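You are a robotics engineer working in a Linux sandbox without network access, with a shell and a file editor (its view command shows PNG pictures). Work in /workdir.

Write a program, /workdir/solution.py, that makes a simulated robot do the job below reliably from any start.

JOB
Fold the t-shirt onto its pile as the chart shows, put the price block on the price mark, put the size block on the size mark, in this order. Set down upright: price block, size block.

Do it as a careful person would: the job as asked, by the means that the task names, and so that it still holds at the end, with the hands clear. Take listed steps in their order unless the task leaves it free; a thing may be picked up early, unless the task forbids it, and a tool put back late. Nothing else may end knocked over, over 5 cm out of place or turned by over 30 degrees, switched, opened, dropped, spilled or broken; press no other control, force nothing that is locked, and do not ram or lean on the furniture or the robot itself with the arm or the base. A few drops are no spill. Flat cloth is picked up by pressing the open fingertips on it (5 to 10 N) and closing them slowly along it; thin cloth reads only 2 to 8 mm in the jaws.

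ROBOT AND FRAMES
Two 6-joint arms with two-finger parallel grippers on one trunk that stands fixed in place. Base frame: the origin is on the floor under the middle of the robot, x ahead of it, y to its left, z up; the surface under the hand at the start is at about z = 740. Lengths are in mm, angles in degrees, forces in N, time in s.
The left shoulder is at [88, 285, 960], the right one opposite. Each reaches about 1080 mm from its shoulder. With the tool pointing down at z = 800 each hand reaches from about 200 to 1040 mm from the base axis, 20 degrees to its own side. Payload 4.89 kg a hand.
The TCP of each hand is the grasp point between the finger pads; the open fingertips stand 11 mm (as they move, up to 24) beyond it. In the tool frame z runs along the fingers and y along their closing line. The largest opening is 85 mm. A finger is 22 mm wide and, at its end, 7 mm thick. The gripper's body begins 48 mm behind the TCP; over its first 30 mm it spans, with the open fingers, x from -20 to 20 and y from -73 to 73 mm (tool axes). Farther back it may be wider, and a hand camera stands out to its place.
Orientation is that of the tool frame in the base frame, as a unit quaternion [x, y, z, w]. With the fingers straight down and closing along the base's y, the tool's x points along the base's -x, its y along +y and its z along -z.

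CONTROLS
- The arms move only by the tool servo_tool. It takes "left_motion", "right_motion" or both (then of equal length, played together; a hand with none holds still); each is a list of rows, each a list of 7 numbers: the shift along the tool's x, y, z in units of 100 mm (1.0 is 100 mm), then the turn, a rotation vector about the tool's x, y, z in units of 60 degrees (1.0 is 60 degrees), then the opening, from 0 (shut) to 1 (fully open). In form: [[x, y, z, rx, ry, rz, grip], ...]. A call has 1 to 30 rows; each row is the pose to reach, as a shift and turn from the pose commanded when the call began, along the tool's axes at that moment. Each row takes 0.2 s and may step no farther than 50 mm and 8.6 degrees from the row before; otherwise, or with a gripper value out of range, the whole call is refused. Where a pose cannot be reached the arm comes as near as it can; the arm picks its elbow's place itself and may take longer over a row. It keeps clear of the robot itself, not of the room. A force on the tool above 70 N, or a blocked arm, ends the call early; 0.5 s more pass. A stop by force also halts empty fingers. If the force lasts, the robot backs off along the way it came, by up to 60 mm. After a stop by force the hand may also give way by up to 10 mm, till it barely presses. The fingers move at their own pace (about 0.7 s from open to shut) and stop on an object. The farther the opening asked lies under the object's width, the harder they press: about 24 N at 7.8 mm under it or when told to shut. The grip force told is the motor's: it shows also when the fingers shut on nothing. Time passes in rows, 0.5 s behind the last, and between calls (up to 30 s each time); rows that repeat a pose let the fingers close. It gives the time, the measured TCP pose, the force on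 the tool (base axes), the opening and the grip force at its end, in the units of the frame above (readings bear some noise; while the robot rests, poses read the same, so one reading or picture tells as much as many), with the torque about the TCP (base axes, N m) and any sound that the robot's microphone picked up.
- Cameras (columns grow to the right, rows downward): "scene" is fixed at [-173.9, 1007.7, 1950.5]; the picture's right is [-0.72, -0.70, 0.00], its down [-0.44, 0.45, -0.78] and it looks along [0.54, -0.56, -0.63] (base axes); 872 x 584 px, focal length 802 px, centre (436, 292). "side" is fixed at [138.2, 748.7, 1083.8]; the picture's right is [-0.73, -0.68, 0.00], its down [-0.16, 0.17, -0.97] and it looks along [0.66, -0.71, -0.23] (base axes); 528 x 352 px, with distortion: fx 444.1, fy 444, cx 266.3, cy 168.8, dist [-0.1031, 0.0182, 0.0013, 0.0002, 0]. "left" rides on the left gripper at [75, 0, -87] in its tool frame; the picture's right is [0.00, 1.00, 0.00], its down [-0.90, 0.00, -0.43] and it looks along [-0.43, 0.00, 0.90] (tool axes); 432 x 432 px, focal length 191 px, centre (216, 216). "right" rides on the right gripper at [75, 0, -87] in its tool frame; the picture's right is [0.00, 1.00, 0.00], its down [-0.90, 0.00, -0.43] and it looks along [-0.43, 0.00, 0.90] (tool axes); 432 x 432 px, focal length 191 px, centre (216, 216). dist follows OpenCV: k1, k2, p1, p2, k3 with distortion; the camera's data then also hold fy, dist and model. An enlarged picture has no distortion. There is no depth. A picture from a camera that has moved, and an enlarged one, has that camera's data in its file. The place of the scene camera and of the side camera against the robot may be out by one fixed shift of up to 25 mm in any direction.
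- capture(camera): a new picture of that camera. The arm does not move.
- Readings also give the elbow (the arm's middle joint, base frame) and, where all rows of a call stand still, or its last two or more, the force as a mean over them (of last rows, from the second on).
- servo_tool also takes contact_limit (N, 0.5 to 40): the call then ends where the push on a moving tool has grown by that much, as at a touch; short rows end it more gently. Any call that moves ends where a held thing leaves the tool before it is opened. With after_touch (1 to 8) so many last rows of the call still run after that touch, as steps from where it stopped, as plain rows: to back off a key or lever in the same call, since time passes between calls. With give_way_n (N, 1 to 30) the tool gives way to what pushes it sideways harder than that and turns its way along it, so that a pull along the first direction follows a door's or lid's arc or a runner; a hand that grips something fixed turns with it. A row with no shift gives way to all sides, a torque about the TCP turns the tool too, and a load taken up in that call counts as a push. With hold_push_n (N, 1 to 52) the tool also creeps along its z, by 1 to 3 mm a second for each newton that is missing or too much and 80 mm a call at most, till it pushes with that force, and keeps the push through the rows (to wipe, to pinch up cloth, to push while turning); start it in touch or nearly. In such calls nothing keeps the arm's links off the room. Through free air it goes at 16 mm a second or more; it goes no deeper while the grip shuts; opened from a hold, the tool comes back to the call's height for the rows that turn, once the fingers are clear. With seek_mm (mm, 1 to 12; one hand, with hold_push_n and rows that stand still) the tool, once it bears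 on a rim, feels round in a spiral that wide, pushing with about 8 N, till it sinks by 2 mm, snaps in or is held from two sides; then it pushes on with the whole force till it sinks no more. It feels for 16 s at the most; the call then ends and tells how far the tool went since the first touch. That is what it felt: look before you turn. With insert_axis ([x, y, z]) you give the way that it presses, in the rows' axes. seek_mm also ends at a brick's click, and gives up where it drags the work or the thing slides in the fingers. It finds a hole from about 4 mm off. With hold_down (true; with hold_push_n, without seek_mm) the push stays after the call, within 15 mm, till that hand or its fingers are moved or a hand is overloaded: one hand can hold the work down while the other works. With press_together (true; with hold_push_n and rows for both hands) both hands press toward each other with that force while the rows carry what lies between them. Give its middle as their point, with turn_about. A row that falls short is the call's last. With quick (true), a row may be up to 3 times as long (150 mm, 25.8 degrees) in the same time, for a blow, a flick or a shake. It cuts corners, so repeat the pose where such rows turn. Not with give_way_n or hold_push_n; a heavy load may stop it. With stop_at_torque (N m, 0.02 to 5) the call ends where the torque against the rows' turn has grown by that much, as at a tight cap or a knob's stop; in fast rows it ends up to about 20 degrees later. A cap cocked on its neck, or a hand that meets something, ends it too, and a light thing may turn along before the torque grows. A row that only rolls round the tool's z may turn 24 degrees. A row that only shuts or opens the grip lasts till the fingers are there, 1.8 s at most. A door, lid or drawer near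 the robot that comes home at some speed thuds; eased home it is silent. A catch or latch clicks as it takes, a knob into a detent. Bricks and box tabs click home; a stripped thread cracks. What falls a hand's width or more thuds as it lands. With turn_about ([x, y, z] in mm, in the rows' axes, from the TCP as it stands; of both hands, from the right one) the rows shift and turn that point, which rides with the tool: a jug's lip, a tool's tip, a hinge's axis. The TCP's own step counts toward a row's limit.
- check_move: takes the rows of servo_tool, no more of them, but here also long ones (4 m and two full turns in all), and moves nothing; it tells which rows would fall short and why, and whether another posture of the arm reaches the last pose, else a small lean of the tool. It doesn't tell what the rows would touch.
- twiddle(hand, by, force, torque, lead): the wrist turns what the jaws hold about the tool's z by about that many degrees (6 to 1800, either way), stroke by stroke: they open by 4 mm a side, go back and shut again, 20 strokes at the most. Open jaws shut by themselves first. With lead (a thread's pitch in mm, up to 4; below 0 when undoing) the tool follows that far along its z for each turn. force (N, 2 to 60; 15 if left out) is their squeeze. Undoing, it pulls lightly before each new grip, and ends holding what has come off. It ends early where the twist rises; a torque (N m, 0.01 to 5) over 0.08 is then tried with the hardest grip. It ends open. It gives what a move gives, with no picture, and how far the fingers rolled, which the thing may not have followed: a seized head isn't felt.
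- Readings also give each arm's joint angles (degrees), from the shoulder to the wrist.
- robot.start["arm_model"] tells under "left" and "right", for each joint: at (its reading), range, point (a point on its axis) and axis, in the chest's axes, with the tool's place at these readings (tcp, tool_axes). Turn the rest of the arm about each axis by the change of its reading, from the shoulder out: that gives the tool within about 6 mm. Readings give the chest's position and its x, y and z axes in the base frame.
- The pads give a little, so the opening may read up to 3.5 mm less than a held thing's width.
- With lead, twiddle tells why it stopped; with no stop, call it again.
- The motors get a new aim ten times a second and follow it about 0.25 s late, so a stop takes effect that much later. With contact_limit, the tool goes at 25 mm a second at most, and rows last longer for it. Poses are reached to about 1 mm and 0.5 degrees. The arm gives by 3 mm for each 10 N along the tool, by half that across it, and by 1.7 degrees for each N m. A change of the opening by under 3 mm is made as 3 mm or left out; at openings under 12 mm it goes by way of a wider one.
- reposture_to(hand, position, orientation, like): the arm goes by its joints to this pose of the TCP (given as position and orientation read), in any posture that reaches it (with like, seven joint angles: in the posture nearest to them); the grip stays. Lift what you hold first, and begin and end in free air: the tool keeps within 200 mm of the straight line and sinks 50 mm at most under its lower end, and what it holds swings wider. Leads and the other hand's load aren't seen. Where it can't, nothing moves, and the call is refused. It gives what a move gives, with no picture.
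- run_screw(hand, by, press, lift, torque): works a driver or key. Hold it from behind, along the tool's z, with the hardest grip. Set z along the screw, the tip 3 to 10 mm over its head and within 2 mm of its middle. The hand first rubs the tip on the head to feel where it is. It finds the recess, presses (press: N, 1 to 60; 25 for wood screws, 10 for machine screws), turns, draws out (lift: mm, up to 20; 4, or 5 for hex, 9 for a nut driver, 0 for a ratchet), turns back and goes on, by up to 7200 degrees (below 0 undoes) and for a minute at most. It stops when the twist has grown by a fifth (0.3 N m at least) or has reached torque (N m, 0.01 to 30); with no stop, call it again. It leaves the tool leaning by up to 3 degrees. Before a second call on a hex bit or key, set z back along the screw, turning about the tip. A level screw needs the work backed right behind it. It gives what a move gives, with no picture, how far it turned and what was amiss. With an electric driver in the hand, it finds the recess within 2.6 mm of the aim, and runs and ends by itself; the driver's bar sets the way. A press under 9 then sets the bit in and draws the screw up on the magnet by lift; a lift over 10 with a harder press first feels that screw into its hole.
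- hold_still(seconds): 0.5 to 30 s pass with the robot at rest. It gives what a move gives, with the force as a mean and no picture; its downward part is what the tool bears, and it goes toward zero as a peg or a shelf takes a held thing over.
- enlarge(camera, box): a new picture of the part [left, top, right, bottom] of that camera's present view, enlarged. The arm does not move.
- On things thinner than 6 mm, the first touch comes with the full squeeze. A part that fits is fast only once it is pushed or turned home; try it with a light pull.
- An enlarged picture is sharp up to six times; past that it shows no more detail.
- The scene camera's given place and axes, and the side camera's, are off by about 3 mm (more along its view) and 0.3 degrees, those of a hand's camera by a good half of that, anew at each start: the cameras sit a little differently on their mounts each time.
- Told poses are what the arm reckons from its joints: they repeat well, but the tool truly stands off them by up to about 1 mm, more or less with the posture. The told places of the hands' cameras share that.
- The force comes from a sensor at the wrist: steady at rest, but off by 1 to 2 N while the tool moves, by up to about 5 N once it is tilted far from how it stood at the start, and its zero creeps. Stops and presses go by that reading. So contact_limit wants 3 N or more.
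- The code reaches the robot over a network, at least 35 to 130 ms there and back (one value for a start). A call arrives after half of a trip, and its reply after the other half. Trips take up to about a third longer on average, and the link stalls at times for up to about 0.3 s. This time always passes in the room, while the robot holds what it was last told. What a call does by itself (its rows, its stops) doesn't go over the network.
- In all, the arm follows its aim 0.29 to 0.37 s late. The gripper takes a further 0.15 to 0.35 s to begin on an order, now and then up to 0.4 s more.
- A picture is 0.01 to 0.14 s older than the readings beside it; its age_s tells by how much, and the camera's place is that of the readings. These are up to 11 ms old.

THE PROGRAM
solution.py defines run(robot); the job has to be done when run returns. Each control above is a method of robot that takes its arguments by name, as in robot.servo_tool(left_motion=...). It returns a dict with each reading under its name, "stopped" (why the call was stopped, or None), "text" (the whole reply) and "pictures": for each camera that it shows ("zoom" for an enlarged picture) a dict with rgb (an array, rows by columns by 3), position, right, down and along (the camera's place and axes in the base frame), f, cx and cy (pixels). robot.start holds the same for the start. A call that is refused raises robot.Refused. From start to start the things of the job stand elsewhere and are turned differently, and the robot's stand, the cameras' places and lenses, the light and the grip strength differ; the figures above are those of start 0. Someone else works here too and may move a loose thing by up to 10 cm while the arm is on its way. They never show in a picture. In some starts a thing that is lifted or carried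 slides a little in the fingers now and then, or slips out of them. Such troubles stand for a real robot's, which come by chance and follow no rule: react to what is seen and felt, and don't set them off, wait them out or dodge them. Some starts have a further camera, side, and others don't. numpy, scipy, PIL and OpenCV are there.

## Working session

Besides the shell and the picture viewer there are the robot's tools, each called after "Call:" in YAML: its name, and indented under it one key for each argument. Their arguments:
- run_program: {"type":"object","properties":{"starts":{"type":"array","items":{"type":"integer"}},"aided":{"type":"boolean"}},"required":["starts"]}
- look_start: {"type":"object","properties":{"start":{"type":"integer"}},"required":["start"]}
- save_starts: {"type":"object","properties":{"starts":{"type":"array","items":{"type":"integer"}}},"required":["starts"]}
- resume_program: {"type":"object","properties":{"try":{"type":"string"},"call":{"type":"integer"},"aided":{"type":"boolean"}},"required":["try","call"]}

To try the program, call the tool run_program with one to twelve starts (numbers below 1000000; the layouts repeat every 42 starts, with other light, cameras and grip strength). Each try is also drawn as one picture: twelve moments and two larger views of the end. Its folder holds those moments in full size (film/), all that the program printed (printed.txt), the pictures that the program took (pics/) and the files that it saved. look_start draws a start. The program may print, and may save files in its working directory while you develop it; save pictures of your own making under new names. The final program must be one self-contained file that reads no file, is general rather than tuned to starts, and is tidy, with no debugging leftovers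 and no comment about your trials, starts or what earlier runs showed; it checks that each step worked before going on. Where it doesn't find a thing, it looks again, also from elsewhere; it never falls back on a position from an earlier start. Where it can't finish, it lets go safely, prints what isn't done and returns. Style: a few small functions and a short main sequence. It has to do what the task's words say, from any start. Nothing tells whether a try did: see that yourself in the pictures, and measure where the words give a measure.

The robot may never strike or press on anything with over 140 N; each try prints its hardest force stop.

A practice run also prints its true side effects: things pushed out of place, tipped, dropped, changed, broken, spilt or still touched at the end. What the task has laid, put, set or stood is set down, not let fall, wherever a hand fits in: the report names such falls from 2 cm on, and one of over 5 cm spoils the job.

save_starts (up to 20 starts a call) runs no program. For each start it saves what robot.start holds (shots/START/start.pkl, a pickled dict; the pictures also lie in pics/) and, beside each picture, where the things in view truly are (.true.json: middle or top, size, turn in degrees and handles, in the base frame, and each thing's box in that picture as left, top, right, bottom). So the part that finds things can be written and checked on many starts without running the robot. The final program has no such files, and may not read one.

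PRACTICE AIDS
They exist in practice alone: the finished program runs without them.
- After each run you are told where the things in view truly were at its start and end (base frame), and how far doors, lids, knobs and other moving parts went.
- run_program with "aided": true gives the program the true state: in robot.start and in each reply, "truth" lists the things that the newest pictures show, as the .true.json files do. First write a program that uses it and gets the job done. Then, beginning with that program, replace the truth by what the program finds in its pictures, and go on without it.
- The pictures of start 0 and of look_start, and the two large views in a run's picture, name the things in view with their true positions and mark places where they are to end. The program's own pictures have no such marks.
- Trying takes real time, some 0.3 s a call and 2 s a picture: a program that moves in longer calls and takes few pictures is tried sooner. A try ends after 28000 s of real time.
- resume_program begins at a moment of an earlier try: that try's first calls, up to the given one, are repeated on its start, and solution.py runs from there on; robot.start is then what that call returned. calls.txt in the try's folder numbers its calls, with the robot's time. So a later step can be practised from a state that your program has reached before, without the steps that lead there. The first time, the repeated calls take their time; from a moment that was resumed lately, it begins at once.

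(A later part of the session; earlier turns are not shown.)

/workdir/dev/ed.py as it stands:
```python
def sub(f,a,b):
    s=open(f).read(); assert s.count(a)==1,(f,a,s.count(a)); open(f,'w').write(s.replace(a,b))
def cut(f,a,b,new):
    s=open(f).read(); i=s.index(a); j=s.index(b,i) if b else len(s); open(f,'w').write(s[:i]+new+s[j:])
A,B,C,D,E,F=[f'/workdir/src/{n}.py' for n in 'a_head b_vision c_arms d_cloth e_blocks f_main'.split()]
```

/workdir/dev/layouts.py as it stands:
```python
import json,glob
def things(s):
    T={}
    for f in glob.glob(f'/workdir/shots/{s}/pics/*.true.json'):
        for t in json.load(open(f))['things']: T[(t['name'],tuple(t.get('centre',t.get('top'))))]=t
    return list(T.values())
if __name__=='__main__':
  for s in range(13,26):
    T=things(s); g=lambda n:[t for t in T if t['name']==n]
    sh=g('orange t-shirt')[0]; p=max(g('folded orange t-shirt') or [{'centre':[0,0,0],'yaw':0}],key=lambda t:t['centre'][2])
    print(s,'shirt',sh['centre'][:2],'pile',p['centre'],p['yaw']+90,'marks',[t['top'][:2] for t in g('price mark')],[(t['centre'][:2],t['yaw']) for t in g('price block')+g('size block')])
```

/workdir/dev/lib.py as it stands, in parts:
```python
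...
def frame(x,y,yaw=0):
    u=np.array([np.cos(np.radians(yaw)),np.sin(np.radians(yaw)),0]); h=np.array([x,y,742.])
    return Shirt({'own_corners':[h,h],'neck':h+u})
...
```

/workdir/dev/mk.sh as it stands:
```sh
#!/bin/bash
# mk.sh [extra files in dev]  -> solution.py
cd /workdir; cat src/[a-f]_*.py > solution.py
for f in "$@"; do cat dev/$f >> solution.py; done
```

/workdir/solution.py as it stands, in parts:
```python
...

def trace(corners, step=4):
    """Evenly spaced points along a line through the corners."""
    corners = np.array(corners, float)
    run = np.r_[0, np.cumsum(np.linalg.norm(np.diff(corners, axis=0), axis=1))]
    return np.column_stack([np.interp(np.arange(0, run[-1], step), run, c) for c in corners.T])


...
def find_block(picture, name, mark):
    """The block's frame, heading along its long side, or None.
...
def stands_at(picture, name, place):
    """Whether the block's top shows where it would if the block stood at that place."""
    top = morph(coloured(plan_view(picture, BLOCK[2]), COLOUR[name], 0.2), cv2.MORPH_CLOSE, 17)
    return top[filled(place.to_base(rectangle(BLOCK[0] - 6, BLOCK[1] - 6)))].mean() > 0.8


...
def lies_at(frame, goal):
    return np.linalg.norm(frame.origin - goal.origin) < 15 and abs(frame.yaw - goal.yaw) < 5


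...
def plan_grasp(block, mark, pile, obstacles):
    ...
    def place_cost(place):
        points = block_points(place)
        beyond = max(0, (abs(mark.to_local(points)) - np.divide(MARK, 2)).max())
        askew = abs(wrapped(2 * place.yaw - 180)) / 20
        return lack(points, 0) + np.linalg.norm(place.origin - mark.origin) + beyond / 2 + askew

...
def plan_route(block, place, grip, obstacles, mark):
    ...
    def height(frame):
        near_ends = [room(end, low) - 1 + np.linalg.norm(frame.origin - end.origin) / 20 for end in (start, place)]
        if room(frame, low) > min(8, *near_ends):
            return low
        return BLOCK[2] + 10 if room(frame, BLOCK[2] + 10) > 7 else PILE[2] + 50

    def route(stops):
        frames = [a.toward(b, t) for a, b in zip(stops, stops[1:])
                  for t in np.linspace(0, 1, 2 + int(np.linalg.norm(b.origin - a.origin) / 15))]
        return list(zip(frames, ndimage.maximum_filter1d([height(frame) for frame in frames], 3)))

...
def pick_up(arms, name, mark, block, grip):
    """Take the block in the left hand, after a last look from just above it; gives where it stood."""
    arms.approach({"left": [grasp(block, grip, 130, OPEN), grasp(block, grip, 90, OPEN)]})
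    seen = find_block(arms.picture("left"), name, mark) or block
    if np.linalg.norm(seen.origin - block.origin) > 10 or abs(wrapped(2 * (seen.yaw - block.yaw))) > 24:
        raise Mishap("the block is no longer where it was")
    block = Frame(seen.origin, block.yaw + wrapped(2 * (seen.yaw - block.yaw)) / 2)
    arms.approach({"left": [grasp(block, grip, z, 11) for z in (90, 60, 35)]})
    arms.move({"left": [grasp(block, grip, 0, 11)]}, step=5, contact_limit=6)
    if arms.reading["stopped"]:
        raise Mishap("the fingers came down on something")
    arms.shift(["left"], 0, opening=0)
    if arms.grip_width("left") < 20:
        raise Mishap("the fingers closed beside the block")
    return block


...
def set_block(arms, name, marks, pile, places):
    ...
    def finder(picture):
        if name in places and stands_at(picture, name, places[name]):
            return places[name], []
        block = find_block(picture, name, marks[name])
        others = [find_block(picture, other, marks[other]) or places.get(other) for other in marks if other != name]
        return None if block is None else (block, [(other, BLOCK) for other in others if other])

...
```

```bash
cd /workdir/dev; python3 - <<'EOF'
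from ed import *
sub(E,'''        if name in places and stands_at(picture, name, places[name]):
            return places[name], []
        block = find_block(picture, name, marks[name])
''','''        block, place = find_block(picture, name, marks[name]), places.get(name)
        if place and (stands_at(picture, name, place) or block and apart(block, place) < 10):
            return place, []
''')
sub(A,'''def trace(corners''','''def apart(frame, other):
    return np.linalg.norm(frame.origin - other.origin)


def trace(corners''')
sub(E,'np.linalg.norm(place.origin - mark.origin)','apart(place, mark)')
sub(E,'np.linalg.norm(frame.origin - end.origin)','apart(frame, end)')
sub(E,'np.linalg.norm(b.origin - a.origin)','apart(a, b)')
sub(E,'np.linalg.norm(seen.origin - block.origin)','apart(seen, block)')
sub(D,'np.linalg.norm(frame.origin - goal.origin)','apart(frame, goal)')
EOF
grep -n "origin - " ../src/*.py; awk 'length>120{print FILENAME": "FNR}' ../src/*.py; python3 -m pyflakes ../solution.py 2>&1 | head -3; LIM=32 python3 fake2.py 0 5 13 17 21 2>&1 | cut -c1-220; ./mk.sh hooks.py
```

```text
../src/a_head.py:86:        return Frame(self.origin + share * (other.origin - self.origin), self.yaw + share * (other.yaw - self.yaw))
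../src/a_head.py:96:    return np.linalg.norm(frame.origin - other.origin)
python3.13: No module named pyflakes
start 0 time 182 calls 106 pile [790.0, 176.0] 11.0 edge 587.0 | price across (270, 10) off [0. 0.] yaw -270.0 z 0x44 max 6 n 17 minx 57 | size across (270, 10) off [0. 0.] yaw -270.0 z 12x44 max 44 n 35 minx 42
start 5 time 182 calls 106 pile [806.0, 144.0] -19.0 edge 587.0 | price across (270, 10) off [0. 0.] yaw -289.0 z 13x44 max 44 n 36 minx 57 | size across (90, 10) off [0. 0.] yaw -90.0 z 12x44 max 44 n 20 minx 28
start 13 time 187 calls 106 pile (848, 90) -22 edge 587.0 | price across (180, 30) off [0. 0.] yaw -270.0 z 9x44 max 44 n 31 minx 60 | size across (180, 10) off [0. 0.] yaw -90.0 z 10x44 max 44 n 21 minx 60
start 17 time 184 calls 106 pile [766.0, 144.0] 22.0 edge 587.0 | price across (270, 10) off [-4. 18.] yaw -338.0 z 0x44 max 6 n 14 minx 52 | size across (270, 10) off [0. 0.] yaw -248.0 z 9x44 max 44 n 38 minx 15
start 21 time 187 calls 107 pile [763.0, 127.0] -14.0 edge 587.0 | price across (90, 10) off [0. 0.] yaw -104.0 z 11x44 max 44 n 31 minx 42 | size across (270, 10) off [-20.   9.] yaw -284.0 z 9x44 max 44 n 29 minx 27
```

Call:
run_program:
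  starts: [127,128,129,130,131,132,134,135,137,139,145,149]
  aided: true

```text
start 127: the program ran to its end; ended at 236 s after 122 calls; force stops 0; side effects: none; picture: runs/045_start127/film.png
truly, at the start (base frame, mm): orange t-shirt middle [849.0, -193.0, 742.0], its own corners (two of the hem, then the upper outer ends) [[626.0, -371.0, 742.0], [610.0, -38.0, 742.0], [951.0, 65.0, 743.0], [976.0, -440.0, 743.0]], the middle of its top edge [1052.0, -183.0, 742.0], 100% lying open; price block middle [663.0, 409.0, 757.0], turned 63.0 degrees; price mark top [647.0, 290.0, 740.0], turned -90.0 degrees; size block middle [752.0, 449.0, 757.0], turned -152.0 degrees; size mark top [647.0, 195.0, 740.0], turned -90.0 degrees; folded orange t-shirt middle [847.0, 211.0, 792.0], turned -86.0 degrees; folded orange t-shirt middle [860.0, 214.0, 771.0], turned -85.0 degrees; folded orange t-shirt middle [854.0, 217.0, 750.0], turned -88.0 degrees
truly, at the end (base frame, mm): orange t-shirt middle [846.0, 212.0, 814.0], its own corners (two of the hem, then the upper outer ends) [[954.0, 233.0, 818.0], [961.0, 185.0, 816.0], [847.0, 257.0, 815.0], [871.0, 158.0, 812.0]], the middle of its top edge [943.0, 220.0, 815.0], 27% lying open; price block middle [649.0, 290.0, 757.0], turned 90.0 degrees; price mark top [647.0, 290.0, 740.0], turned -90.0 degrees; size block middle [649.0, 195.0, 757.0], turned -90.0 degrees; size mark top [647.0, 195.0, 740.0], turned -90.0 degrees; folded orange t-shirt middle [847.0, 211.0, 792.0], turned -86.0 degrees; folded orange t-shirt middle [860.0, 214.0, 771.0], turned -85.0 degrees; folded orange t-shirt middle [854.0, 217.0, 750.0], turned -88.0 degrees; basket tray middle [545.0, -895.0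, 978.0], turned 179.0 degrees

start 128: the program ran to its end; ended at 225 s after 126 calls; force stops 0; side effects: none; picture: runs/045_start128/film.png
truly, at the start (base frame, mm): orange t-shirt middle [867.0, -300.0, 742.0], its own corners (two of the hem, then the upper outer ends) [[634.0, -465.0, 742.0], [637.0, -132.0, 742.0], [984.0, -49.0, 743.0], [980.0, -554.0, 743.0]], the middle of its top edge [1070.0, -302.0, 742.0], 100% lying open; price block middle [702.0, 196.0, 757.0], turned -77.0 degrees; price mark top [647.0, 140.0, 740.0], turned -90.0 degrees; size block middle [765.0, 307.0, 757.0], turned 42.0 degrees; size mark top [647.0, 45.0, 740.0], turned -90.0 degrees; folded orange t-shirt middle [878.0, 70.0, 792.0], turned -89.0 degrees; folded orange t-shirt middle [891.0, 70.0, 771.0], turned -88.0 degrees; folded orange t-shirt middle [882.0, 73.0, 750.0], turned -91.0 degrees
truly, at the end (base frame, mm): orange t-shirt middle [876.0, 75.0, 815.0], its own corners (two of the hem, then the upper outer ends) [[955.0, 109.0, 834.0], [993.0, 37.0, 814.0], [873.0, 131.0, 816.0], [888.0, 24.0, 812.0]], the middle of its top edge [971.0, 80.0, 826.0], 28% lying open; price block middle [647.0, 143.0, 757.0], turned -90.0 degrees; price mark top [647.0, 140.0, 740.0], turned -90.0 degrees; size block middle [650.0, 46.0, 757.0], turned 90.0 degrees; size mark top [647.0, 45.0, 740.0], turned -90.0 degrees; folded orange t-shirt middle [878.0, 70.0, 792.0], turned -89.0 degrees; folded orange t-shirt middle [891.0, 70.0, 771.0], turned -88.0 degrees; folded orange t-shirt middle [882.0, 73.0, 750.0], turned -91.0 degrees

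start 129: the program ran to its end; ended at 240 s after 121 calls; force stops 0; side effects: none; picture: runs/045_start129/film.png
truly, at the start (base frame, mm): orange t-shirt middle [835.0, -262.0, 742.0], its own corners (two of the hem, then the upper outer ends) [[608.0, -434.0, 742.0], [600.0, -101.0, 742.0], [944.0, -7.0, 743.0], [956.0, -512.0, 743.0]], the middle of its top edge [1038.0, -257.0, 742.0], 100% lying open; price block middle [794.0, 312.0, 757.0], turned 150.0 degrees; price mark top [647.0, 190.0, 740.0], turned -90.0 degrees; size block middle [657.0, 362.0, 757.0], turned 30.0 degrees; size mark top [647.0, 95.0, 740.0], turned -90.0 degrees; folded orange t-shirt middle [827.0, 129.0, 792.0], turned -86.0 degrees; folded orange t-shirt middle [840.0, 131.0, 771.0], turned -85.0 degrees; folded orange t-shirt middle [834.0, 134.0, 750.0], turned -88.0 degrees
truly, at the end (base frame, mm): orange t-shirt middle [825.0, 131.0, 813.0], its own corners (two of the hem, then the upper outer ends) [[941.0, 167.0, 816.0], [946.0, 107.0, 811.0], [828.0, 176.0, 817.0], [847.0, 80.0, 812.0]], the middle of its top edge [921.0, 136.0, 809.0], 28% lying open; price block middle [647.0, 189.0, 757.0], turned 90.0 degrees; price mark top [647.0, 190.0, 740.0], turned -90.0 degrees; size block middle [647.0, 94.0, 757.0], turned 90.0 degrees; size mark top [647.0, 95.0, 740.0], turned -90.0 degrees; folded orange t-shirt middle [827.0, 129.0, 792.0], turned -86.0 degrees; folded orange t-shirt middle [840.0, 131.0, 771.0], turned -85.0 degrees; folded orange t-shirt middle [834.0, 134.0, 750.0], turned -88.0 degrees

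start 130: the program ran to its end; ended at 233 s after 127 calls; force stops 0; side effects: none; picture: runs/045_start130/film.png
truly, at the start (base frame, mm): orange t-shirt middle [897.0, -301.0, 742.0], its own corners (two of the hem, then the upper outer ends) [[667.0, -471.0, 742.0], [663.0, -138.0, 742.0], [1009.0, -48.0, 743.0], [1014.0, -552.0, 742.0]], the middle of its top edge [1100.0, -299.0, 742.0], 100% lying open; price block middle [694.0, 253.0, 757.0], turned 39.0 degrees; price mark top [697.0, 190.0, 740.0], turned -90.0 degrees; size block middle [800.0, 339.0, 757.0], turned -26.0 degrees; size mark top [697.0, 95.0, 740.0], turned -90.0 degrees
truly, at the end (base frame, mm): orange t-shirt middle [877.0, 132.0, 814.0], its own corners (two of the hem, then the upper outer ends) [[992.0, 161.0, 815.0], [987.0, 108.0, 817.0], [873.0, 183.0, 816.0], [889.0, 81.0, 811.0]], the middle of its top edge [974.0, 133.0, 813.0], 27% lying open; price block middle [698.0, 193.0, 757.0], turned 91.0 degrees; price mark top [697.0, 190.0, 740.0], turned -90.0 degrees; size block middle [698.0, 96.0, 757.0], turned -90.0 degrees; size mark top [697.0, 95.0, 740.0], turned -90.0 degrees; folded orange t-shirt middle [880.0, 131.0, 792.0], turned -86.0 degrees; folded orange t-shirt middle [892.0, 134.0, 771.0], turned -85.0 degrees; folded orange t-shirt middle [886.0, 137.0, 750.0], turned -88.0 degrees

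start 131: the program ran to its end; ended at 251 s after 130 calls; force stops 0; side effects: none; picture: runs/045_start131/film.png
truly, at the start (base frame, mm): orange t-shirt middle [856.0, -284.0, 742.0], its own corners (two of the hem, then the upper outer ends) [[629.0, -457.0, 742.0], [620.0, -124.0, 742.0], [964.0, -29.0, 742.0], [977.0, -533.0, 743.0]], the middle of its top edge [1059.0, -279.0, 742.0], 100% lying open; price block middle [878.0, 340.0, 757.0], turned 94.0 degrees; price mark top [647.0, 190.0, 740.0], turned -90.0 degrees; size block middle [618.0, 264.0, 757.0], turned -87.0 degrees; size mark top [647.0, 95.0, 740.0], turned -90.0 degrees; folded orange t-shirt middle [806.0, 144.0, 792.0], turned -109.0 degrees; folded orange t-shirt middle [814.0, 137.0, 771.0], turned -108.0 degrees; folded orange t-shirt middle [809.0, 146.0, 750.0], turned -110.0 degrees
truly, at the end (base frame, mm): orange t-shirt middle [805.0, 144.0, 814.0], its own corners (two of the hem, then the upper outer ends) [[923.0, 138.0, 814.0], [905.0, 76.0, 815.0], [821.0, 188.0, 816.0], [815.0, 89.0, 814.0]], the middle of its top edge [899.0, 111.0, 809.0], 28% lying open; price block middle [646.0, 192.0, 757.0], turned 72.0 degrees; price mark top [647.0, 190.0, 740.0], turned -90.0 degrees; size block middle [647.0, 96.0, 757.0], turned -90.0 degrees; size mark top [647.0, 95.0, 740.0], turned -90.0 degrees; folded orange t-shirt middle [806.0, 144.0, 792.0], turned -109.0 degrees; folded orange t-shirt middle [814.0, 137.0, 771.0], turned -108.0 degrees; folded orange t-shirt middle [809.0, 146.0, 750.0], turned -110.0 degrees

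start 132: the program ran to its end; ended at 226 s after 122 calls; force stops 0; side effects: none; picture: runs/045_start132/film.png
truly, at the start (base frame, mm): orange t-shirt middle [840.0, -281.0, 742.0], its own corners (two of the hem, then the upper outer ends) [[616.0, -458.0, 742.0], [601.0, -125.0, 742.0], [943.0, -24.0, 743.0], [966.0, -528.0, 743.0]], the middle of its top edge [1043.0, -272.0, 742.0], 100% lying open; price block middle [666.0, 284.0, 757.0], turned -170.0 degrees; price mark top [647.0, 190.0, 740.0], turned -90.0 degrees; size block middle [775.0, 318.0, 757.0], turned 53.0 degrees; size mark top [647.0, 95.0, 740.0], turned -90.0 degrees; folded orange t-shirt middle [860.0, 139.0, 792.0], turned -80.0 degrees; folded orange t-shirt middle [872.0, 144.0, 771.0], turned -79.0 degrees; folded orange t-shirt middle [865.0, 149.0, 750.0], turned -82.0 degrees
truly, at the end (base frame, mm): orange t-shirt middle [858.0, 143.0, 814.0], its own corners (two of the hem, then the upper outer ends) [[970.0, 182.0, 813.0], [976.0, 125.0, 811.0], [847.0, 192.0, 815.0], [883.0, 101.0, 811.0]], the middle of its top edge [955.0, 159.0, 818.0], 28% lying open; price block middle [645.0, 194.0, 757.0], turned -91.0 degrees; price mark top [647.0, 190.0, 740.0], turned -90.0 degrees; size block middle [648.0, 95.0, 757.0], turned 90.0 degrees; size mark top [647.0, 95.0, 740.0], turned -90.0 degrees; folded orange t-shirt middle [860.0, 139.0, 792.0], turned -80.0 degrees; folded orange t-shirt middle [872.0, 144.0, 771.0], turned -79.0 degrees; folded orange t-shirt middle [865.0, 149.0, 750.0], turned -82.0 degrees

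start 134: the program ran to its end; ended at 233 s after 121 calls; force stops 0; side effects: none; picture: runs/045_start134/film.png
truly, at the start (base frame, mm): orange t-shirt middle [850.0, -299.0, 742.0], its own corners (two of the hem, then the upper outer ends) [[618.0, -465.0, 742.0], [619.0, -132.0, 742.0], [966.0, -48.0, 743.0], [963.0, -552.0, 743.0]], the middle of its top edge [1053.0, -301.0, 742.0], 100% lying open; price block middle [784.0, 301.0, 757.0], turned -2.0 degrees; price mark top [647.0, 190.0, 740.0], turned -90.0 degrees; size block middle [871.0, 307.0, 757.0], turned 172.0 degrees; size mark top [647.0, 95.0, 740.0], turned -90.0 degrees; folded orange t-shirt middle [801.0, 129.0, 792.0], turned -64.0 degrees; folded orange t-shirt middle [811.0, 127.0, 771.0], turned -63.0 degrees; folded orange t-shirt middle [803.0, 130.0, 750.0], turned -66.0 degrees
truly, at the end (base frame, mm): orange t-shirt middle [805.0, 130.0, 813.0], its own corners (two of the hem, then the upper outer ends) [[895.0, 200.0, 813.0], [921.0, 147.0, 812.0], [790.0, 168.0, 820.0], [847.0, 90.0, 811.0]], the middle of its top edge [895.0, 179.0, 809.0], 27% lying open; price block middle [649.0, 189.0, 757.0], turned -64.0 degrees; price mark top [647.0, 190.0, 740.0], turned -90.0 degrees; size block middle [647.0, 95.0, 757.0], turned -90.0 degrees; size mark top [647.0, 95.0, 740.0], turned -90.0 degrees; folded orange t-shirt middle [801.0, 129.0, 792.0], turned -64.0 degrees; folded orange t-shirt middle [811.0, 127.0, 771.0], turned -63.0 degrees; folded orange t-shirt middle [803.0, 130.0, 750.0], turned -66.0 degrees

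start 135: the program ran to its end; ended at 237 s after 132 calls; force stops 0; side effects: none; picture: runs/045_start135/film.png
truly, at the start (base frame, mm): orange t-shirt middle [848.0, -278.0, 742.0], its own corners (two of the hem, then the upper outer ends) [[612.0, -439.0, 742.0], [621.0, -106.0, 742.0], [969.0, -29.0, 743.0], [957.0, -534.0, 743.0]], the middle of its top edge [1051.0, -284.0, 742.0], 100% lying open; price block middle [643.0, 261.0, 757.0], turned -13.0 degrees; price mark top [647.0, 190.0, 740.0], turned -90.0 degrees; size block middle [786.0, 299.0, 757.0], turned -68.0 degrees; size mark top [647.0, 95.0, 740.0], turned -90.0 degrees; folded orange t-shirt middle [892.0, 118.0, 792.0], turned -83.0 degrees; folded orange t-shirt middle [904.0, 123.0, 771.0], turned -81.0 degrees; folded orange t-shirt middle [897.0, 127.0, 750.0], turned -84.0 degrees
truly, at the end (base frame, mm): orange t-shirt middle [878.0, 118.0, 815.0], its own corners (two of the hem, then the upper outer ends) [[991.0, 150.0, 823.0], [974.0, 100.0, 819.0], [881.0, 167.0, 815.0], [897.0, 72.0, 811.0]], the middle of its top edge [976.0, 130.0, 818.0], 27% lying open; price block middle [644.0, 187.0, 757.0], turned -90.0 degrees; price mark top [647.0, 190.0, 740.0], turned -90.0 degrees; size block middle [646.0, 96.0, 757.0], turned -90.0 degrees; size mark top [647.0, 95.0, 740.0], turned -90.0 degrees; folded orange t-shirt middle [892.0, 118.0, 792.0], turned -83.0 degrees; folded orange t-shirt middle [904.0, 123.0, 771.0], turned -81.0 degrees; folded orange t-shirt middle [897.0, 127.0, 750.0], turned -84.0 degrees

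start 137: the program ran to its end; ended at 225 s after 120 calls; force stops 0; side effects: none; picture: runs/045_start137/film.png
truly, at the start (base frame, mm): orange t-shirt middle [892.0, -188.0, 742.0], its own corners (two of the hem, then the upper outer ends) [[650.0, -338.0, 742.0], [672.0, -6.0, 742.0], [1024.0, 56.0, 743.0], [989.0, -447.0, 743.0]], the middle of its top edge [1094.0, -202.0, 742.0], 100% lying open; price block middle [897.0, 373.0, 757.0], turned -3.0 degrees; price mark top [697.0, 290.0, 740.0], turned -90.0 degrees; size block middle [724.0, 364.0, 757.0], turned 131.0 degrees; size mark top [697.0, 195.0, 740.0], turned -90.0 degrees; folded orange t-shirt middle [807.0, 197.0, 792.0], turned -83.0 degrees; folded orange t-shirt middle [819.0, 202.0, 771.0], turned -82.0 degrees; folded orange t-shirt middle [813.0, 205.0, 750.0], turned -84.0 degrees
truly, at the end (base frame, mm): orange t-shirt middle [814.0, 199.0, 813.0], its own corners (two of the hem, then the upper outer ends) [[921.0, 238.0, 815.0], [933.0, 174.0, 813.0], [810.0, 245.0, 815.0], [841.0, 150.0, 812.0]], the middle of its top edge [911.0, 217.0, 811.0], 27% lying open; price block middle [699.0, 292.0, 757.0], turned 8.0 degrees; price mark top [697.0, 290.0, 740.0], turned -90.0 degrees; size block middle [681.0, 190.0, 757.0], turned 98.0 degrees; size mark top [697.0, 195.0, 740.0], turned -90.0 degrees; folded orange t-shirt middle [810.0, 196.0, 792.0], turned -81.0 degrees; folded orange t-shirt middle [823.0, 201.0, 771.0], turned -80.0 degrees; folded orange t-shirt middle [816.0, 206.0, 750.0], turned -83.0 degrees; basket tray middle [595.0, -895.0, 978.0], turned 179.0 degrees

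start 139: the program ran to its end; ended at 233 s after 122 calls; force stops 0; side effects: none; picture: runs/045_start139/film.png
truly, at the start (base frame, mm): orange t-shirt middle [846.0, -417.0, 742.0], its own corners (two of the hem, then the upper outer ends) [[606.0, -571.0, 742.0], [623.0, -238.0, 742.0], [974.0, -171.0, 743.0], [947.0, -675.0, 743.0]], the middle of its top edge [1048.0, -427.0, 742.0], 100% lying open; price block middle [787.0, 254.0, 757.0], turned 83.0 degrees; price mark top [647.0, 90.0, 740.0], turned -90.0 degrees; size block middle [718.0, 252.0, 757.0], turned -154.0 degrees; size mark top [647.0, -5.0, 740.0], turned -90.0 degrees; folded orange t-shirt middle [856.0, 72.0, 792.0], turned -113.0 degrees; folded orange t-shirt middle [863.0, 68.0, 771.0], turned -111.0 degrees; folded orange t-shirt middle [859.0, 77.0, 750.0], turned -114.0 degrees
truly, at the end (base frame, mm): orange t-shirt middle [855.0, 75.0, 814.0], its own corners (two of the hem, then the upper outer ends) [[974.0, 60.0, 814.0], [937.0, 15.0, 818.0], [878.0, 114.0, 816.0], [851.0, 16.0, 812.0]], the middle of its top edge [949.0, 44.0, 809.0], 27% lying open; price block middle [650.0, 87.0, 757.0], turned 90.0 degrees; price mark top [647.0, 90.0, 740.0], turned -90.0 degrees; size block middle [644.0, -5.0, 757.0], turned -90.0 degrees; size mark top [647.0, -5.0, 740.0], turned -90.0 degrees; folded orange t-shirt middle [856.0, 72.0, 792.0], turned -113.0 degrees; folded orange t-shirt middle [863.0, 68.0, 771.0], turned -111.0 degrees; folded orange t-shirt middle [859.0, 77.0, 750.0], turned -114.0 degrees

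start 145: the program ran to its end; ended at 249 s after 132 calls; force stops 0; side effects: none; picture: runs/045_start145/film.png
truly, at the start (base frame, mm): orange t-shirt middle [900.0, -289.0, 742.0], its own corners (two of the hem, then the upper outer ends) [[660.0, -442.0, 742.0], [678.0, -110.0, 742.0], [1028.0, -43.0, 743.0], [1001.0, -547.0, 743.0]], the middle of its top edge [1102.0, -300.0, 742.0], 100% lying open; price block middle [778.0, 309.0, 757.0], turned 155.0 degrees; price mark top [697.0, 190.0, 740.0], turned -90.0 degrees; size block middle [945.0, 307.0, 757.0], turned 119.0 degrees; size mark top [697.0, 95.0, 740.0], turned -90.0 degrees; folded orange t-shirt middle [805.0, 109.0, 792.0], turned -90.0 degrees; folded orange t-shirt middle [818.0, 108.0, 771.0], turned -89.0 degrees; folded orange t-shirt middle [809.0, 112.0, 750.0], turned -91.0 degrees
truly, at the end (base frame, mm): orange t-shirt middle [800.0, 111.0, 815.0], its own corners (two of the hem, then the upper outer ends) [[920.0, 139.0, 813.0], [910.0, 90.0, 814.0], [804.0, 161.0, 815.0], [809.0, 54.0, 812.0]], the middle of its top edge [896.0, 111.0, 810.0], 26% lying open; price block middle [679.0, 195.0, 757.0], turned -90.0 degrees; price mark top [697.0, 190.0, 740.0], turned -90.0 degrees; size block middle [678.0, 97.0, 757.0], turned 90.0 degrees; size mark top [697.0, 95.0, 740.0], turned -90.0 degrees; folded orange t-shirt middle [807.0, 109.0, 792.0], turned -89.0 degrees; folded orange t-shirt middle [820.0, 108.0, 771.0], turned -88.0 degrees; folded orange t-shirt middle [811.0, 112.0, 750.0], turned -91.0 degrees

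start 149: the program ran to its end; ended at 231 s after 122 calls; force stops 0; side effects: none; picture: runs/045_start149/film.png
truly, at the start (base frame, mm): orange t-shirt middle [845.0, -290.0, 742.0], its own corners (two of the hem, then the upper outer ends) [[604.0, -443.0, 742.0], [623.0, -110.0, 742.0], [974.0, -44.0, 743.0], [945.0, -548.0, 743.0]], the middle of its top edge [1047.0, -301.0, 742.0], 100% lying open; price block middle [650.0, 290.0, 757.0], turned 154.0 degrees; price mark top [647.0, 190.0, 740.0], turned -90.0 degrees; size block middle [756.0, 345.0, 757.0], turned -91.0 degrees; size mark top [647.0, 95.0, 740.0], turned -90.0 degrees; folded orange t-shirt middle [833.0, 136.0, 792.0], turned -75.0 degrees; folded orange t-shirt middle [845.0, 139.0, 771.0], turned -74.0 degrees; folded orange t-shirt middle [838.0, 145.0, 750.0], turned -76.0 degrees
truly, at the end (base frame, mm): orange t-shirt middle [828.0, 134.0, 813.0], its own corners (two of the hem, then the upper outer ends) [[903.0, 180.0, 824.0], [952.0, 126.0, 815.0], [817.0, 175.0, 816.0], [861.0, 92.0, 812.0]], the middle of its top edge [920.0, 163.0, 815.0], 28% lying open; price block middle [646.0, 187.0, 757.0], turned 90.0 degrees; price mark top [647.0, 190.0, 740.0], turned -90.0 degrees; size block middle [646.0, 95.0, 757.0], turned -90.0 degrees; size mark top [647.0, 95.0, 740.0], turned -90.0 degrees; folded orange t-shirt middle [833.0, 136.0, 792.0], turned -75.0 degrees; folded orange t-shirt middle [845.0, 139.0, 771.0], turned -74.0 degrees; folded orange t-shirt middle [838.0, 145.0, 750.0], turned -76.0 degrees
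```

```bash
cd /workdir/dev; cat ../runs/045*/printed.txt; python3 an1.py '../runs/045*'; python3 scan.py '../runs/045*/scan*'
```

```text
045 127 before: sides -1.1 -0.2 fold 0.4 | after: fit [3. 0.] -1.5 share 0.97 edges [-1.2  0.1 -0.6] kite [-32.   4.] -0.2
045 128 before: sides -0.0 -1.6 fold -2.4 | after: fit [5. 5.] -0.7 share 0.90 edges [0.2 0.5 1.2] kite [-28.   4.] -7.7
045 129 before: sides -0.1 -1.3 fold -2.4 | after: fit [3. 3.] -1.1 share 0.97 edges [ 1.5 -0.3 -0.2] kite [-36.   2.] 2.6
045 130 before: sides -2.4 -1.2 fold -1.4 | after: fit [1. 4.] -0.4 share 0.98 edges [-0.2  1.2  0.9] kite [-31.   0.] -5.6
045 131 before: sides 0.7 -0.5 fold -0.3 | after: fit [ 2. -1.] 0.5 share 0.96 edges [ 1.6  0.2 -0.8] kite [-32.   1.] -0.6
045 132 before: sides -1.5 -0.4 fold 1.9 | after: fit [2. 7.] -1.8 share 0.93 edges [-0.6  1.1  0.4] kite [-31.   6.] -1.3
045 134 before: sides -0.2 -0.4 fold 0.8 | after: fit [8. 0.] 0.5 share 0.98 edges [ 1.2 -0.5  0.6] kite [-25.   3.] -2.0
045 135 before: sides -1.0 -3.3 fold -0.2 | after: fit [-3.  1.] -1.7 share 0.95 edges [-2.2 -1.8  1.6] kite [-40.   4.] 2.1
045 137 before: sides -0.1 -0.7 fold -1.2 | after: fit [6. 3.] -2.6 share 0.98 edges [-2.6 -1.1 -0.5] kite [-27.   7.] -3.7
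045 139 before: sides 0.2 0.5 fold -0.6 | after: fit [1. 2.] -0.0 share 0.95 edges [ 0.3  0.1 -1.9] kite [-28.   8.] -2.3
045 145 before: sides 0.2 0.7 fold -0.2 | after: fit [4. 3.] -2.8 share 0.99 edges [-1.5 -2.1 -0.5] kite [-39.   7.] 3.1
045 149 before: sides -1.7 1.7 fold 1.5 | after: fit [ 4. -4.] 1.9 share 0.84 edges [-1.2  0.1  0.5] kite [-36.   3.] -2.6
045/127_093_pile z pct 5,25,50,75,95,99.5: [12. 18. 23. 29. 32. 35.]
045/128_098_pile z pct 5,25,50,75,95,99.5: [ 6. 11. 17. 23. 28. 35.]
045/129_093_pile z pct 5,25,50,75,95,99.5: [11. 18. 23. 29. 32. 34.]
045/130_094_pile z pct 5,25,50,75,95,99.5: [10. 16. 20. 26. 30. 34.]
045/131_092_pile z pct 5,25,50,75,95,99.5: [12. 18. 23. 28. 30. 32.]
045/132_093_pile z pct 5,25,50,75,95,99.5: [16. 18. 23. 28. 32. 32.]
045/134_092_pile z pct 5,25,50,75,95,99.5: [ 8. 16. 18. 23. 26. 28.]
045/135_094_pile z pct 5,25,50,75,95,99.5: [11. 20. 24. 29. 32. 34.]
045/137_092_pile z pct 5,25,50,75,95,99.5: [12. 18. 23. 28. 32. 34.]
045/139_094_pile z pct 5,25,50,75,95,99.5: [18. 24. 28. 34. 40. 52.]
045/145_093_pile z pct 5,25,50,75,95,99.5: [10. 16. 22. 29. 34. 36.]
045/149_093_pile z pct 5,25,50,75,95,99.5: [11. 17. 22. 26. 32. 34.]
```

View /workdir/dev/t.png

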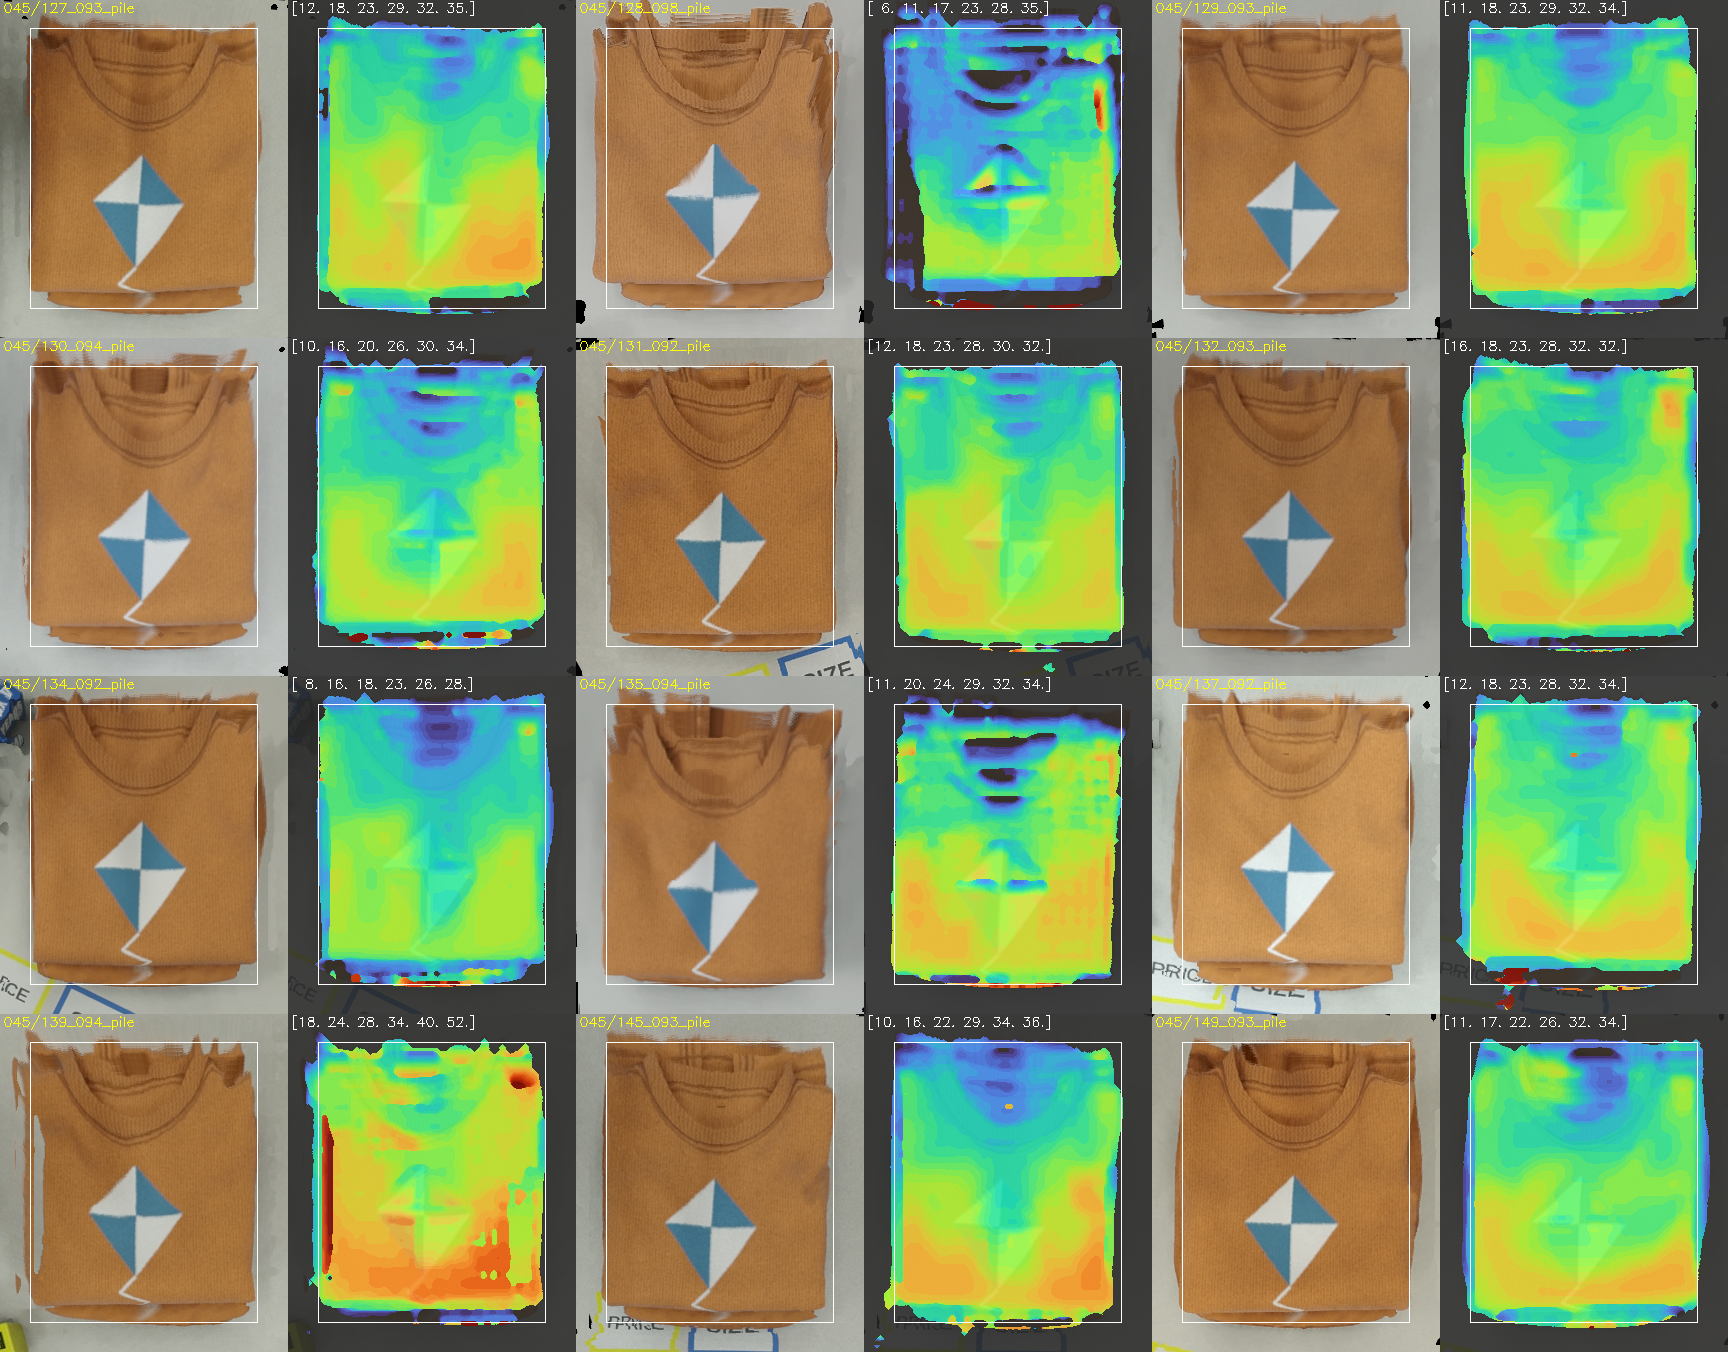

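```bash
cd /workdir; for d in runs/043*; do grep -E "CYC (0|3) -7 (touch|down)" $d/log.txt | sed 's/{.*}//' | tr '\n' '|'; echo; done; for d in runs/045_start12[78] runs/045_start135 runs/045_start149; do grep -E "lay_on_pile|truth|find_pile|find_band" $d/log.txt | cut -c1-200 | tail -16 | head -12; echo; done
```

```text
  CYC 0 -7 touch 0  [[-19, -91, 234], [-24, 83, 236]] [6. 1.]|  CYC 0 -7 down 0  [[6, -86, 79], [13, 93, 75]] [95.  1.]|  CYC 3 -7 touch 0  [[-19, -92, 234], [-15, 92, 66]] [5. 1.]|  CYC 3 -7 down 0  [[-3, -87, 78], [3, 93, 76]] [88.  2.]|
  CYC 0 -7 touch 0  [[-28, -86, 235], [-22, 79, 235]] [ 7. -4.]|  CYC 0 -7 down 0  [[18, -90, 80], [22, 88, 67]] [102.  -3.]|  CYC 3 -7 touch 0  [[-28, -86, 235], [-16, 88, 73]] [ 7. -2.]|  CYC 3 -7 down 0  [[12, -88, 85], [15, 91, 73]] [97. -2.]|
  CYC 0 -7 touch 0  [[-23, -91, 234], [-29, 78, 238]] [ 5. -0.]|  CYC 0 -7 down 0  [[9, -88, 77], [11, 91, 78]] [94. -0.]|  CYC 3 -7 touch 0  [[-24, -90, 234], [-29, 78, 238]] [7. 0.]|  CYC 3 -7 down 0  [[4, -89, 80], [5, 90, 84]] [89.  1.]|
  CYC 0 -7 touch 0  [[-29, -84, 235], [-22, 88, 230]] [10. -0.]|  CYC 0 -7 down 0  [[26, -94, 88], [16, 86, 70]] [101.   1.]|  CYC 3 -7 touch 0  [[-30, -84, 236], [-26, 83, 68]] [5. 1.]|  CYC 3 -7 down 0  [[3, -90, 74], [3, 88, 79]] [91.  2.]|
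  CYC 0 -7 touch 0  [[-23, -84, 231], [-24, 85, 234]] [ 6. -0.]|  CYC 0 -7 down 0  [[19, -93, 68], [14, 86, 77]] [98. -1.]|  CYC 3 -7 touch 0  [[-25, -91, 64], [-25, 85, 234]] [ 5. -1.]|  CYC 3 -7 down 0  [[7, -93, 73], [5, 85, 75]] [90.  0.]|
  CYC 0 -7 touch 0  [[-28, -87, 235], [-25, 75, 236]] [ 9. -1.]|  CYC 0 -7 down 0  [[18, -91, 77], [16, 85, 71]] [101.  -2.]|  CYC 3 -7 touch 0  [[-28, -87, 235], [-13, 91, 83]] [ 8. -0.]|  CYC 3 -7 down 0  [[8, -93, 71], [10, 93, 77]] [94. -1.]|
  CYC 0 -7 touch 0  [[-23, -88, 237], [-24, 92, 239]] [6. 3.]|  CYC 0 -7 down 0  [[18, -84, 76], [13, 94, 82]] [101.   4.]|  CYC 3 -7 touch 0  [[-21, -88, 237], [-24, 91, 239]] [6. 3.]|  CYC 3 -7 down 0  [[10, -84, 81], [11, 95, 81]] [94.  4.]|
  CYC 0 -7 touch 0  [[-23, -82, 238], [-23, 83, 240]] [5. 3.]|  CYC 0 -7 down 0  [[9, -85, 69], [10, 92, 81]] [98.  3.]|  CYC 3 -7 touch 0  [[-21, -87, 68], [-15, 91, 71]] [7. 2.]|  CYC 3 -7 down 0  [[-1, -87, 77], [10, 92, 87]] [93.  2.]|
   truth 777.0 [[565, -135, 741], [565, -183, 740], [643, -105, 751], [635, -200, 754]] [559.0, -147.0, 721.0]
  > find_band (F(761,-150,-180.6) 216.3 177.7)
   truth 777.0 [[565, -135, 741], [565, -183, 740], [643, -105, 751], [635, -200, 754]] [559.0, -147.0, 721.0]
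  > find_pile F(848,211,4.9)
[78] carry<lay_on_pile t=156 | l [685 -68 958] e[-0.3  0.5  0.5] F[-2.2  0.5  1.2] w6.3 f16.3 | r [ 681 -224  959] e[-0.8  0.3 -0.1] F[ 0.2 -2.   0.8] w6.7 f16.7 
[79] carry<lay_on_pile t=162 | l [ 707  281 1025] e[0.6 0.  0.6] F[-1.9  0.1  1.7] w6.3 f16.3 | r [ 715  126 1025] e[-2.1  1.  -0.5] F[ 0.7 -2.9  1.7] w6.7 f16.2 
[80] carry<lay_on_pile t=167 | l [856 293 846] e[ 0.4 -0.2  0.8] F[-1.4  0.4  2.6] w6.3 f16.5 | r [867 139 848] e[0.2 0.3 0.9] F[ 0.8 -2.3  3.3] w6.7 f16.9 
[81] lay_on_pile<turn_onto_pile t=170 | l [894 291 957] e[0.1 0.4 0.3] F[-1.9  0.4  1.3] w85.3 f0.2 | r [905 144 958] e[-0.3 -0.2 -0.2] F[ 0.4 -2.8  1.2] w84.8 f0.1 
   truth 837.0 [[954, 233, 818], [961, 185, 816], [847, 257, 815], [871, 158, 812]] [943.0, 220.0, 815.0]
   truth 837.0 [[954, 233, 818], [961, 185, 816], [847, 257, 815], [871, 158, 812]] [943.0, 220.0, 815.0]
   truth 837.0 [[954, 233, 818], [961, 185, 816], [847, 257, 815], [871, 158, 812]] [943.0, 220.0, 815.0]
   truth 837.0 [[954, 233, 818], [961, 185, 816], [847, 257, 815], [871, 158, 812]] [943.0, 220.0, 815.0]

   truth 782.0 [[569, -136, 735], [558, -209, 747], [655, -109, 750], [645, -210, 752]] [561.0, -157.0, 725.0]
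  > find_band (F(765,-166,-180.8) 218.8 179.4)
   truth 782.0 [[569, -136, 735], [558, -209, 747], [655, -109, 750], [645, -210, 752]] [561.0, -157.0, 725.0]
  > find_pile F(876,73,1.2)
[82] carry<lay_on_pile t=150 | l [690 -83 959] e[0.2 0.3 0.4] F[ 2.1 -2.5  2. ] w5.2 f33.9 | r [ 688 -239  961] e[ 1.3 -0.3  0.4] F[ 1.6 -0.5  1.3] w6.8 f17.8 
[83] carry<lay_on_pile t=154 | l [ 739  152 1026] e[ 0.2 -0.2 -0.3] F[ 2.3 -1.9  1.9] w5.2 f33.5 | r [ 741   -4 1027] e[ 0.3  0.1 -0.7] F[ 1.2 -0.4  1.3] w6.8 f18.4 
[84] carry<lay_on_pile t=159 | l [890 156 846] e[-0.3  0.7  0.6] F[ 1.9 -1.7  4. ] w5.2 f33.8 | r [892   0 847] e[0.3 0.3 0.3] F[ 1.1 -0.5  2.6] w6.8 f17.8 
[85] lay_on_pile<turn_onto_pile t=162 | l [929 150 957] e[ 0.3  0.5 -0.3] F[ 1.9 -1.3  1.7] w85.2 f0.0 | r [932   3 957] e[ 0.4  0.3 -0.7] F[ 1.7 -0.2  1.4] w85.2 f0.0 
   truth 840.0 [[955, 109, 834], [993, 37, 814], [873, 131, 816], [888, 24, 812]] [971.0, 80.0, 826.0]
   truth 840.0 [[955, 109, 834], [993, 37, 814], [873, 131, 816], [888, 24, 812]] [971.0, 80.0, 826.0]
   truth 840.0 [[955, 109, 834], [993, 37, 814], [873, 131, 816], [888, 24, 812]] [971.0, 80.0, 826.0]
   truth 840.0 [[955, 109, 834], [993, 37, 814], [873, 131, 816], [888, 24, 812]] [971.0, 80.0, 826.0]

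   truth 774.0 [[560, -126, 741], [560, -183, 740], [634, -101, 751], [623, -195, 755]] [556.0, -146.0, 711.0]
  > find_pile F(884,117,7.4)
[78] carry<lay_on_pile t=146 | l [682 -68 957] e[ 0.5  0.6 -0.9] F[-2.4  0.6 -0.3] w5.9 f28.3 | r [ 672 -224  960] e[-1.6 -0.2  0.8] F[2.3 0.8 0.9] w6.3 f26.7 
[79] carry<lay_on_pile t=152 | l [ 740  181 1024] e[ 0.4  0.5 -1.2] F[-2.2  0.8  0.2] w5.9 f28.1 | r [ 758   26 1026] e[ 0.6 -0.3 -0.3] F[1.4 0.8 1.3] w6.3 f27.8 
[80] carry<lay_on_pile t=157 | l [889 200 844] e[ 0.   0.5 -0.7] F[-2.   1.1  0.9] w5.6 f27.8 | r [908  46 848] e[ 0.7 -0.1  1. ] F[1.4 1.  2.8] w6.3 f26.8 
[81] lay_on_pile<turn_onto_pile t=160 | l [928 199 955] e[ 0.7  0.5 -1.9] F[-2.1  0.6 -0.3] w85.0 f0.0 | r [947  52 957] e[ 1.3 -0.6 -0.5] F[2.4 0.4 0.7] w85.0 f0.0 
   truth 836.0 [[991, 150, 823], [974, 100, 819], [881, 167, 815], [897, 72, 811]] [976.0, 130.0, 818.0]
   truth 836.0 [[991, 150, 823], [974, 100, 819], [881, 167, 815], [897, 72, 811]] [976.0, 130.0, 818.0]
   truth 836.0 [[991, 150, 823], [974, 100, 819], [881, 167, 815], [897, 72, 811]] [976.0, 130.0, 818.0]
   truth 836.0 [[991, 150, 823], [974, 100, 819], [881, 167, 815], [897, 72, 811]] [976.0, 130.0, 818.0]
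   truth 836.0 [[991, 150, 823], [974, 100, 819], [881, 167, 815], [897, 72, 811]] [976.0, 130.0, 818.0]
   truth 836.0 [[991, 150, 823], [974, 100, 819], [881, 167, 815], [897, 72, 811]] [976.0, 130.0, 818.0]

   truth 773.0 [[561, -130, 736], [562, -189, 739], [643, -114, 749], [634, -196, 751]] [558.0, -147.0, 715.0]
  > find_band (F(755,-150,-180.0) 213.0 184.2)
   truth 773.0 [[561, -130, 736], [562, -189, 739], [643, -114, 749], [634, -196, 751]] [558.0, -147.0, 715.0]
  > find_pile F(831,137,15.3)
[78] carry<lay_on_pile t=152 | l [679 -68 954] e[0.3 0.1 0.1] F[ 0.7  1.8 -1.5] w6.9 f12.7 | r [ 677 -224  955] e[-0.3 -0.2  0.1] F[-0.4  2.2 -0.6] w7.5 f13.8 
[79] carry<lay_on_pile t=157 | l [ 679  179 1021] e[-0.  -0.3 -0. ] F[ 0.7  2.4 -1.7] w6.9 f12.4 | r [ 719   30 1022] e[ 0.2  0.8 -0.6] F[ 0.   0.8 -0.2] w7.5 f13.8 
[80] carry<lay_on_pile t=162 | l [820 218 845] e[-0.2  0.4  0.3] F[0.7 2.  0. ] w6.9 f12.7 | r [860  67 847] e[ 0.6 -0.7  0.7] F[0.  1.8 1.5] w7.5 f14.2 
[81] lay_on_pile<turn_onto_pile t=165 | l [859 223 957] e[-0.2  0.6  0.3] F[ 1.   2.2 -1.4] w85.2 f0.0 | r [898  80 958] e[ 1.  -0.   0.1] F[0.2 1.4 0.1] w84.9 f0.1 
   truth 836.0 [[903, 180, 824], [952, 126, 815], [817, 175, 816], [861, 92, 812]] [920.0, 163.0, 815.0]
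   truth 836.0 [[903, 180, 824], [952, 126, 815], [817, 175, 816], [861, 92, 812]] [920.0, 163.0, 815.0]
   truth 836.0 [[903, 180, 824], [952, 126, 815], [817, 175, 816], [861, 92, 812]] [920.0, 163.0, 815.0]
   truth 836.0 [[903, 180, 824], [952, 126, 815], [817, 175, 816], [861, 92, 812]] [920.0, 163.0, 815.0]
```

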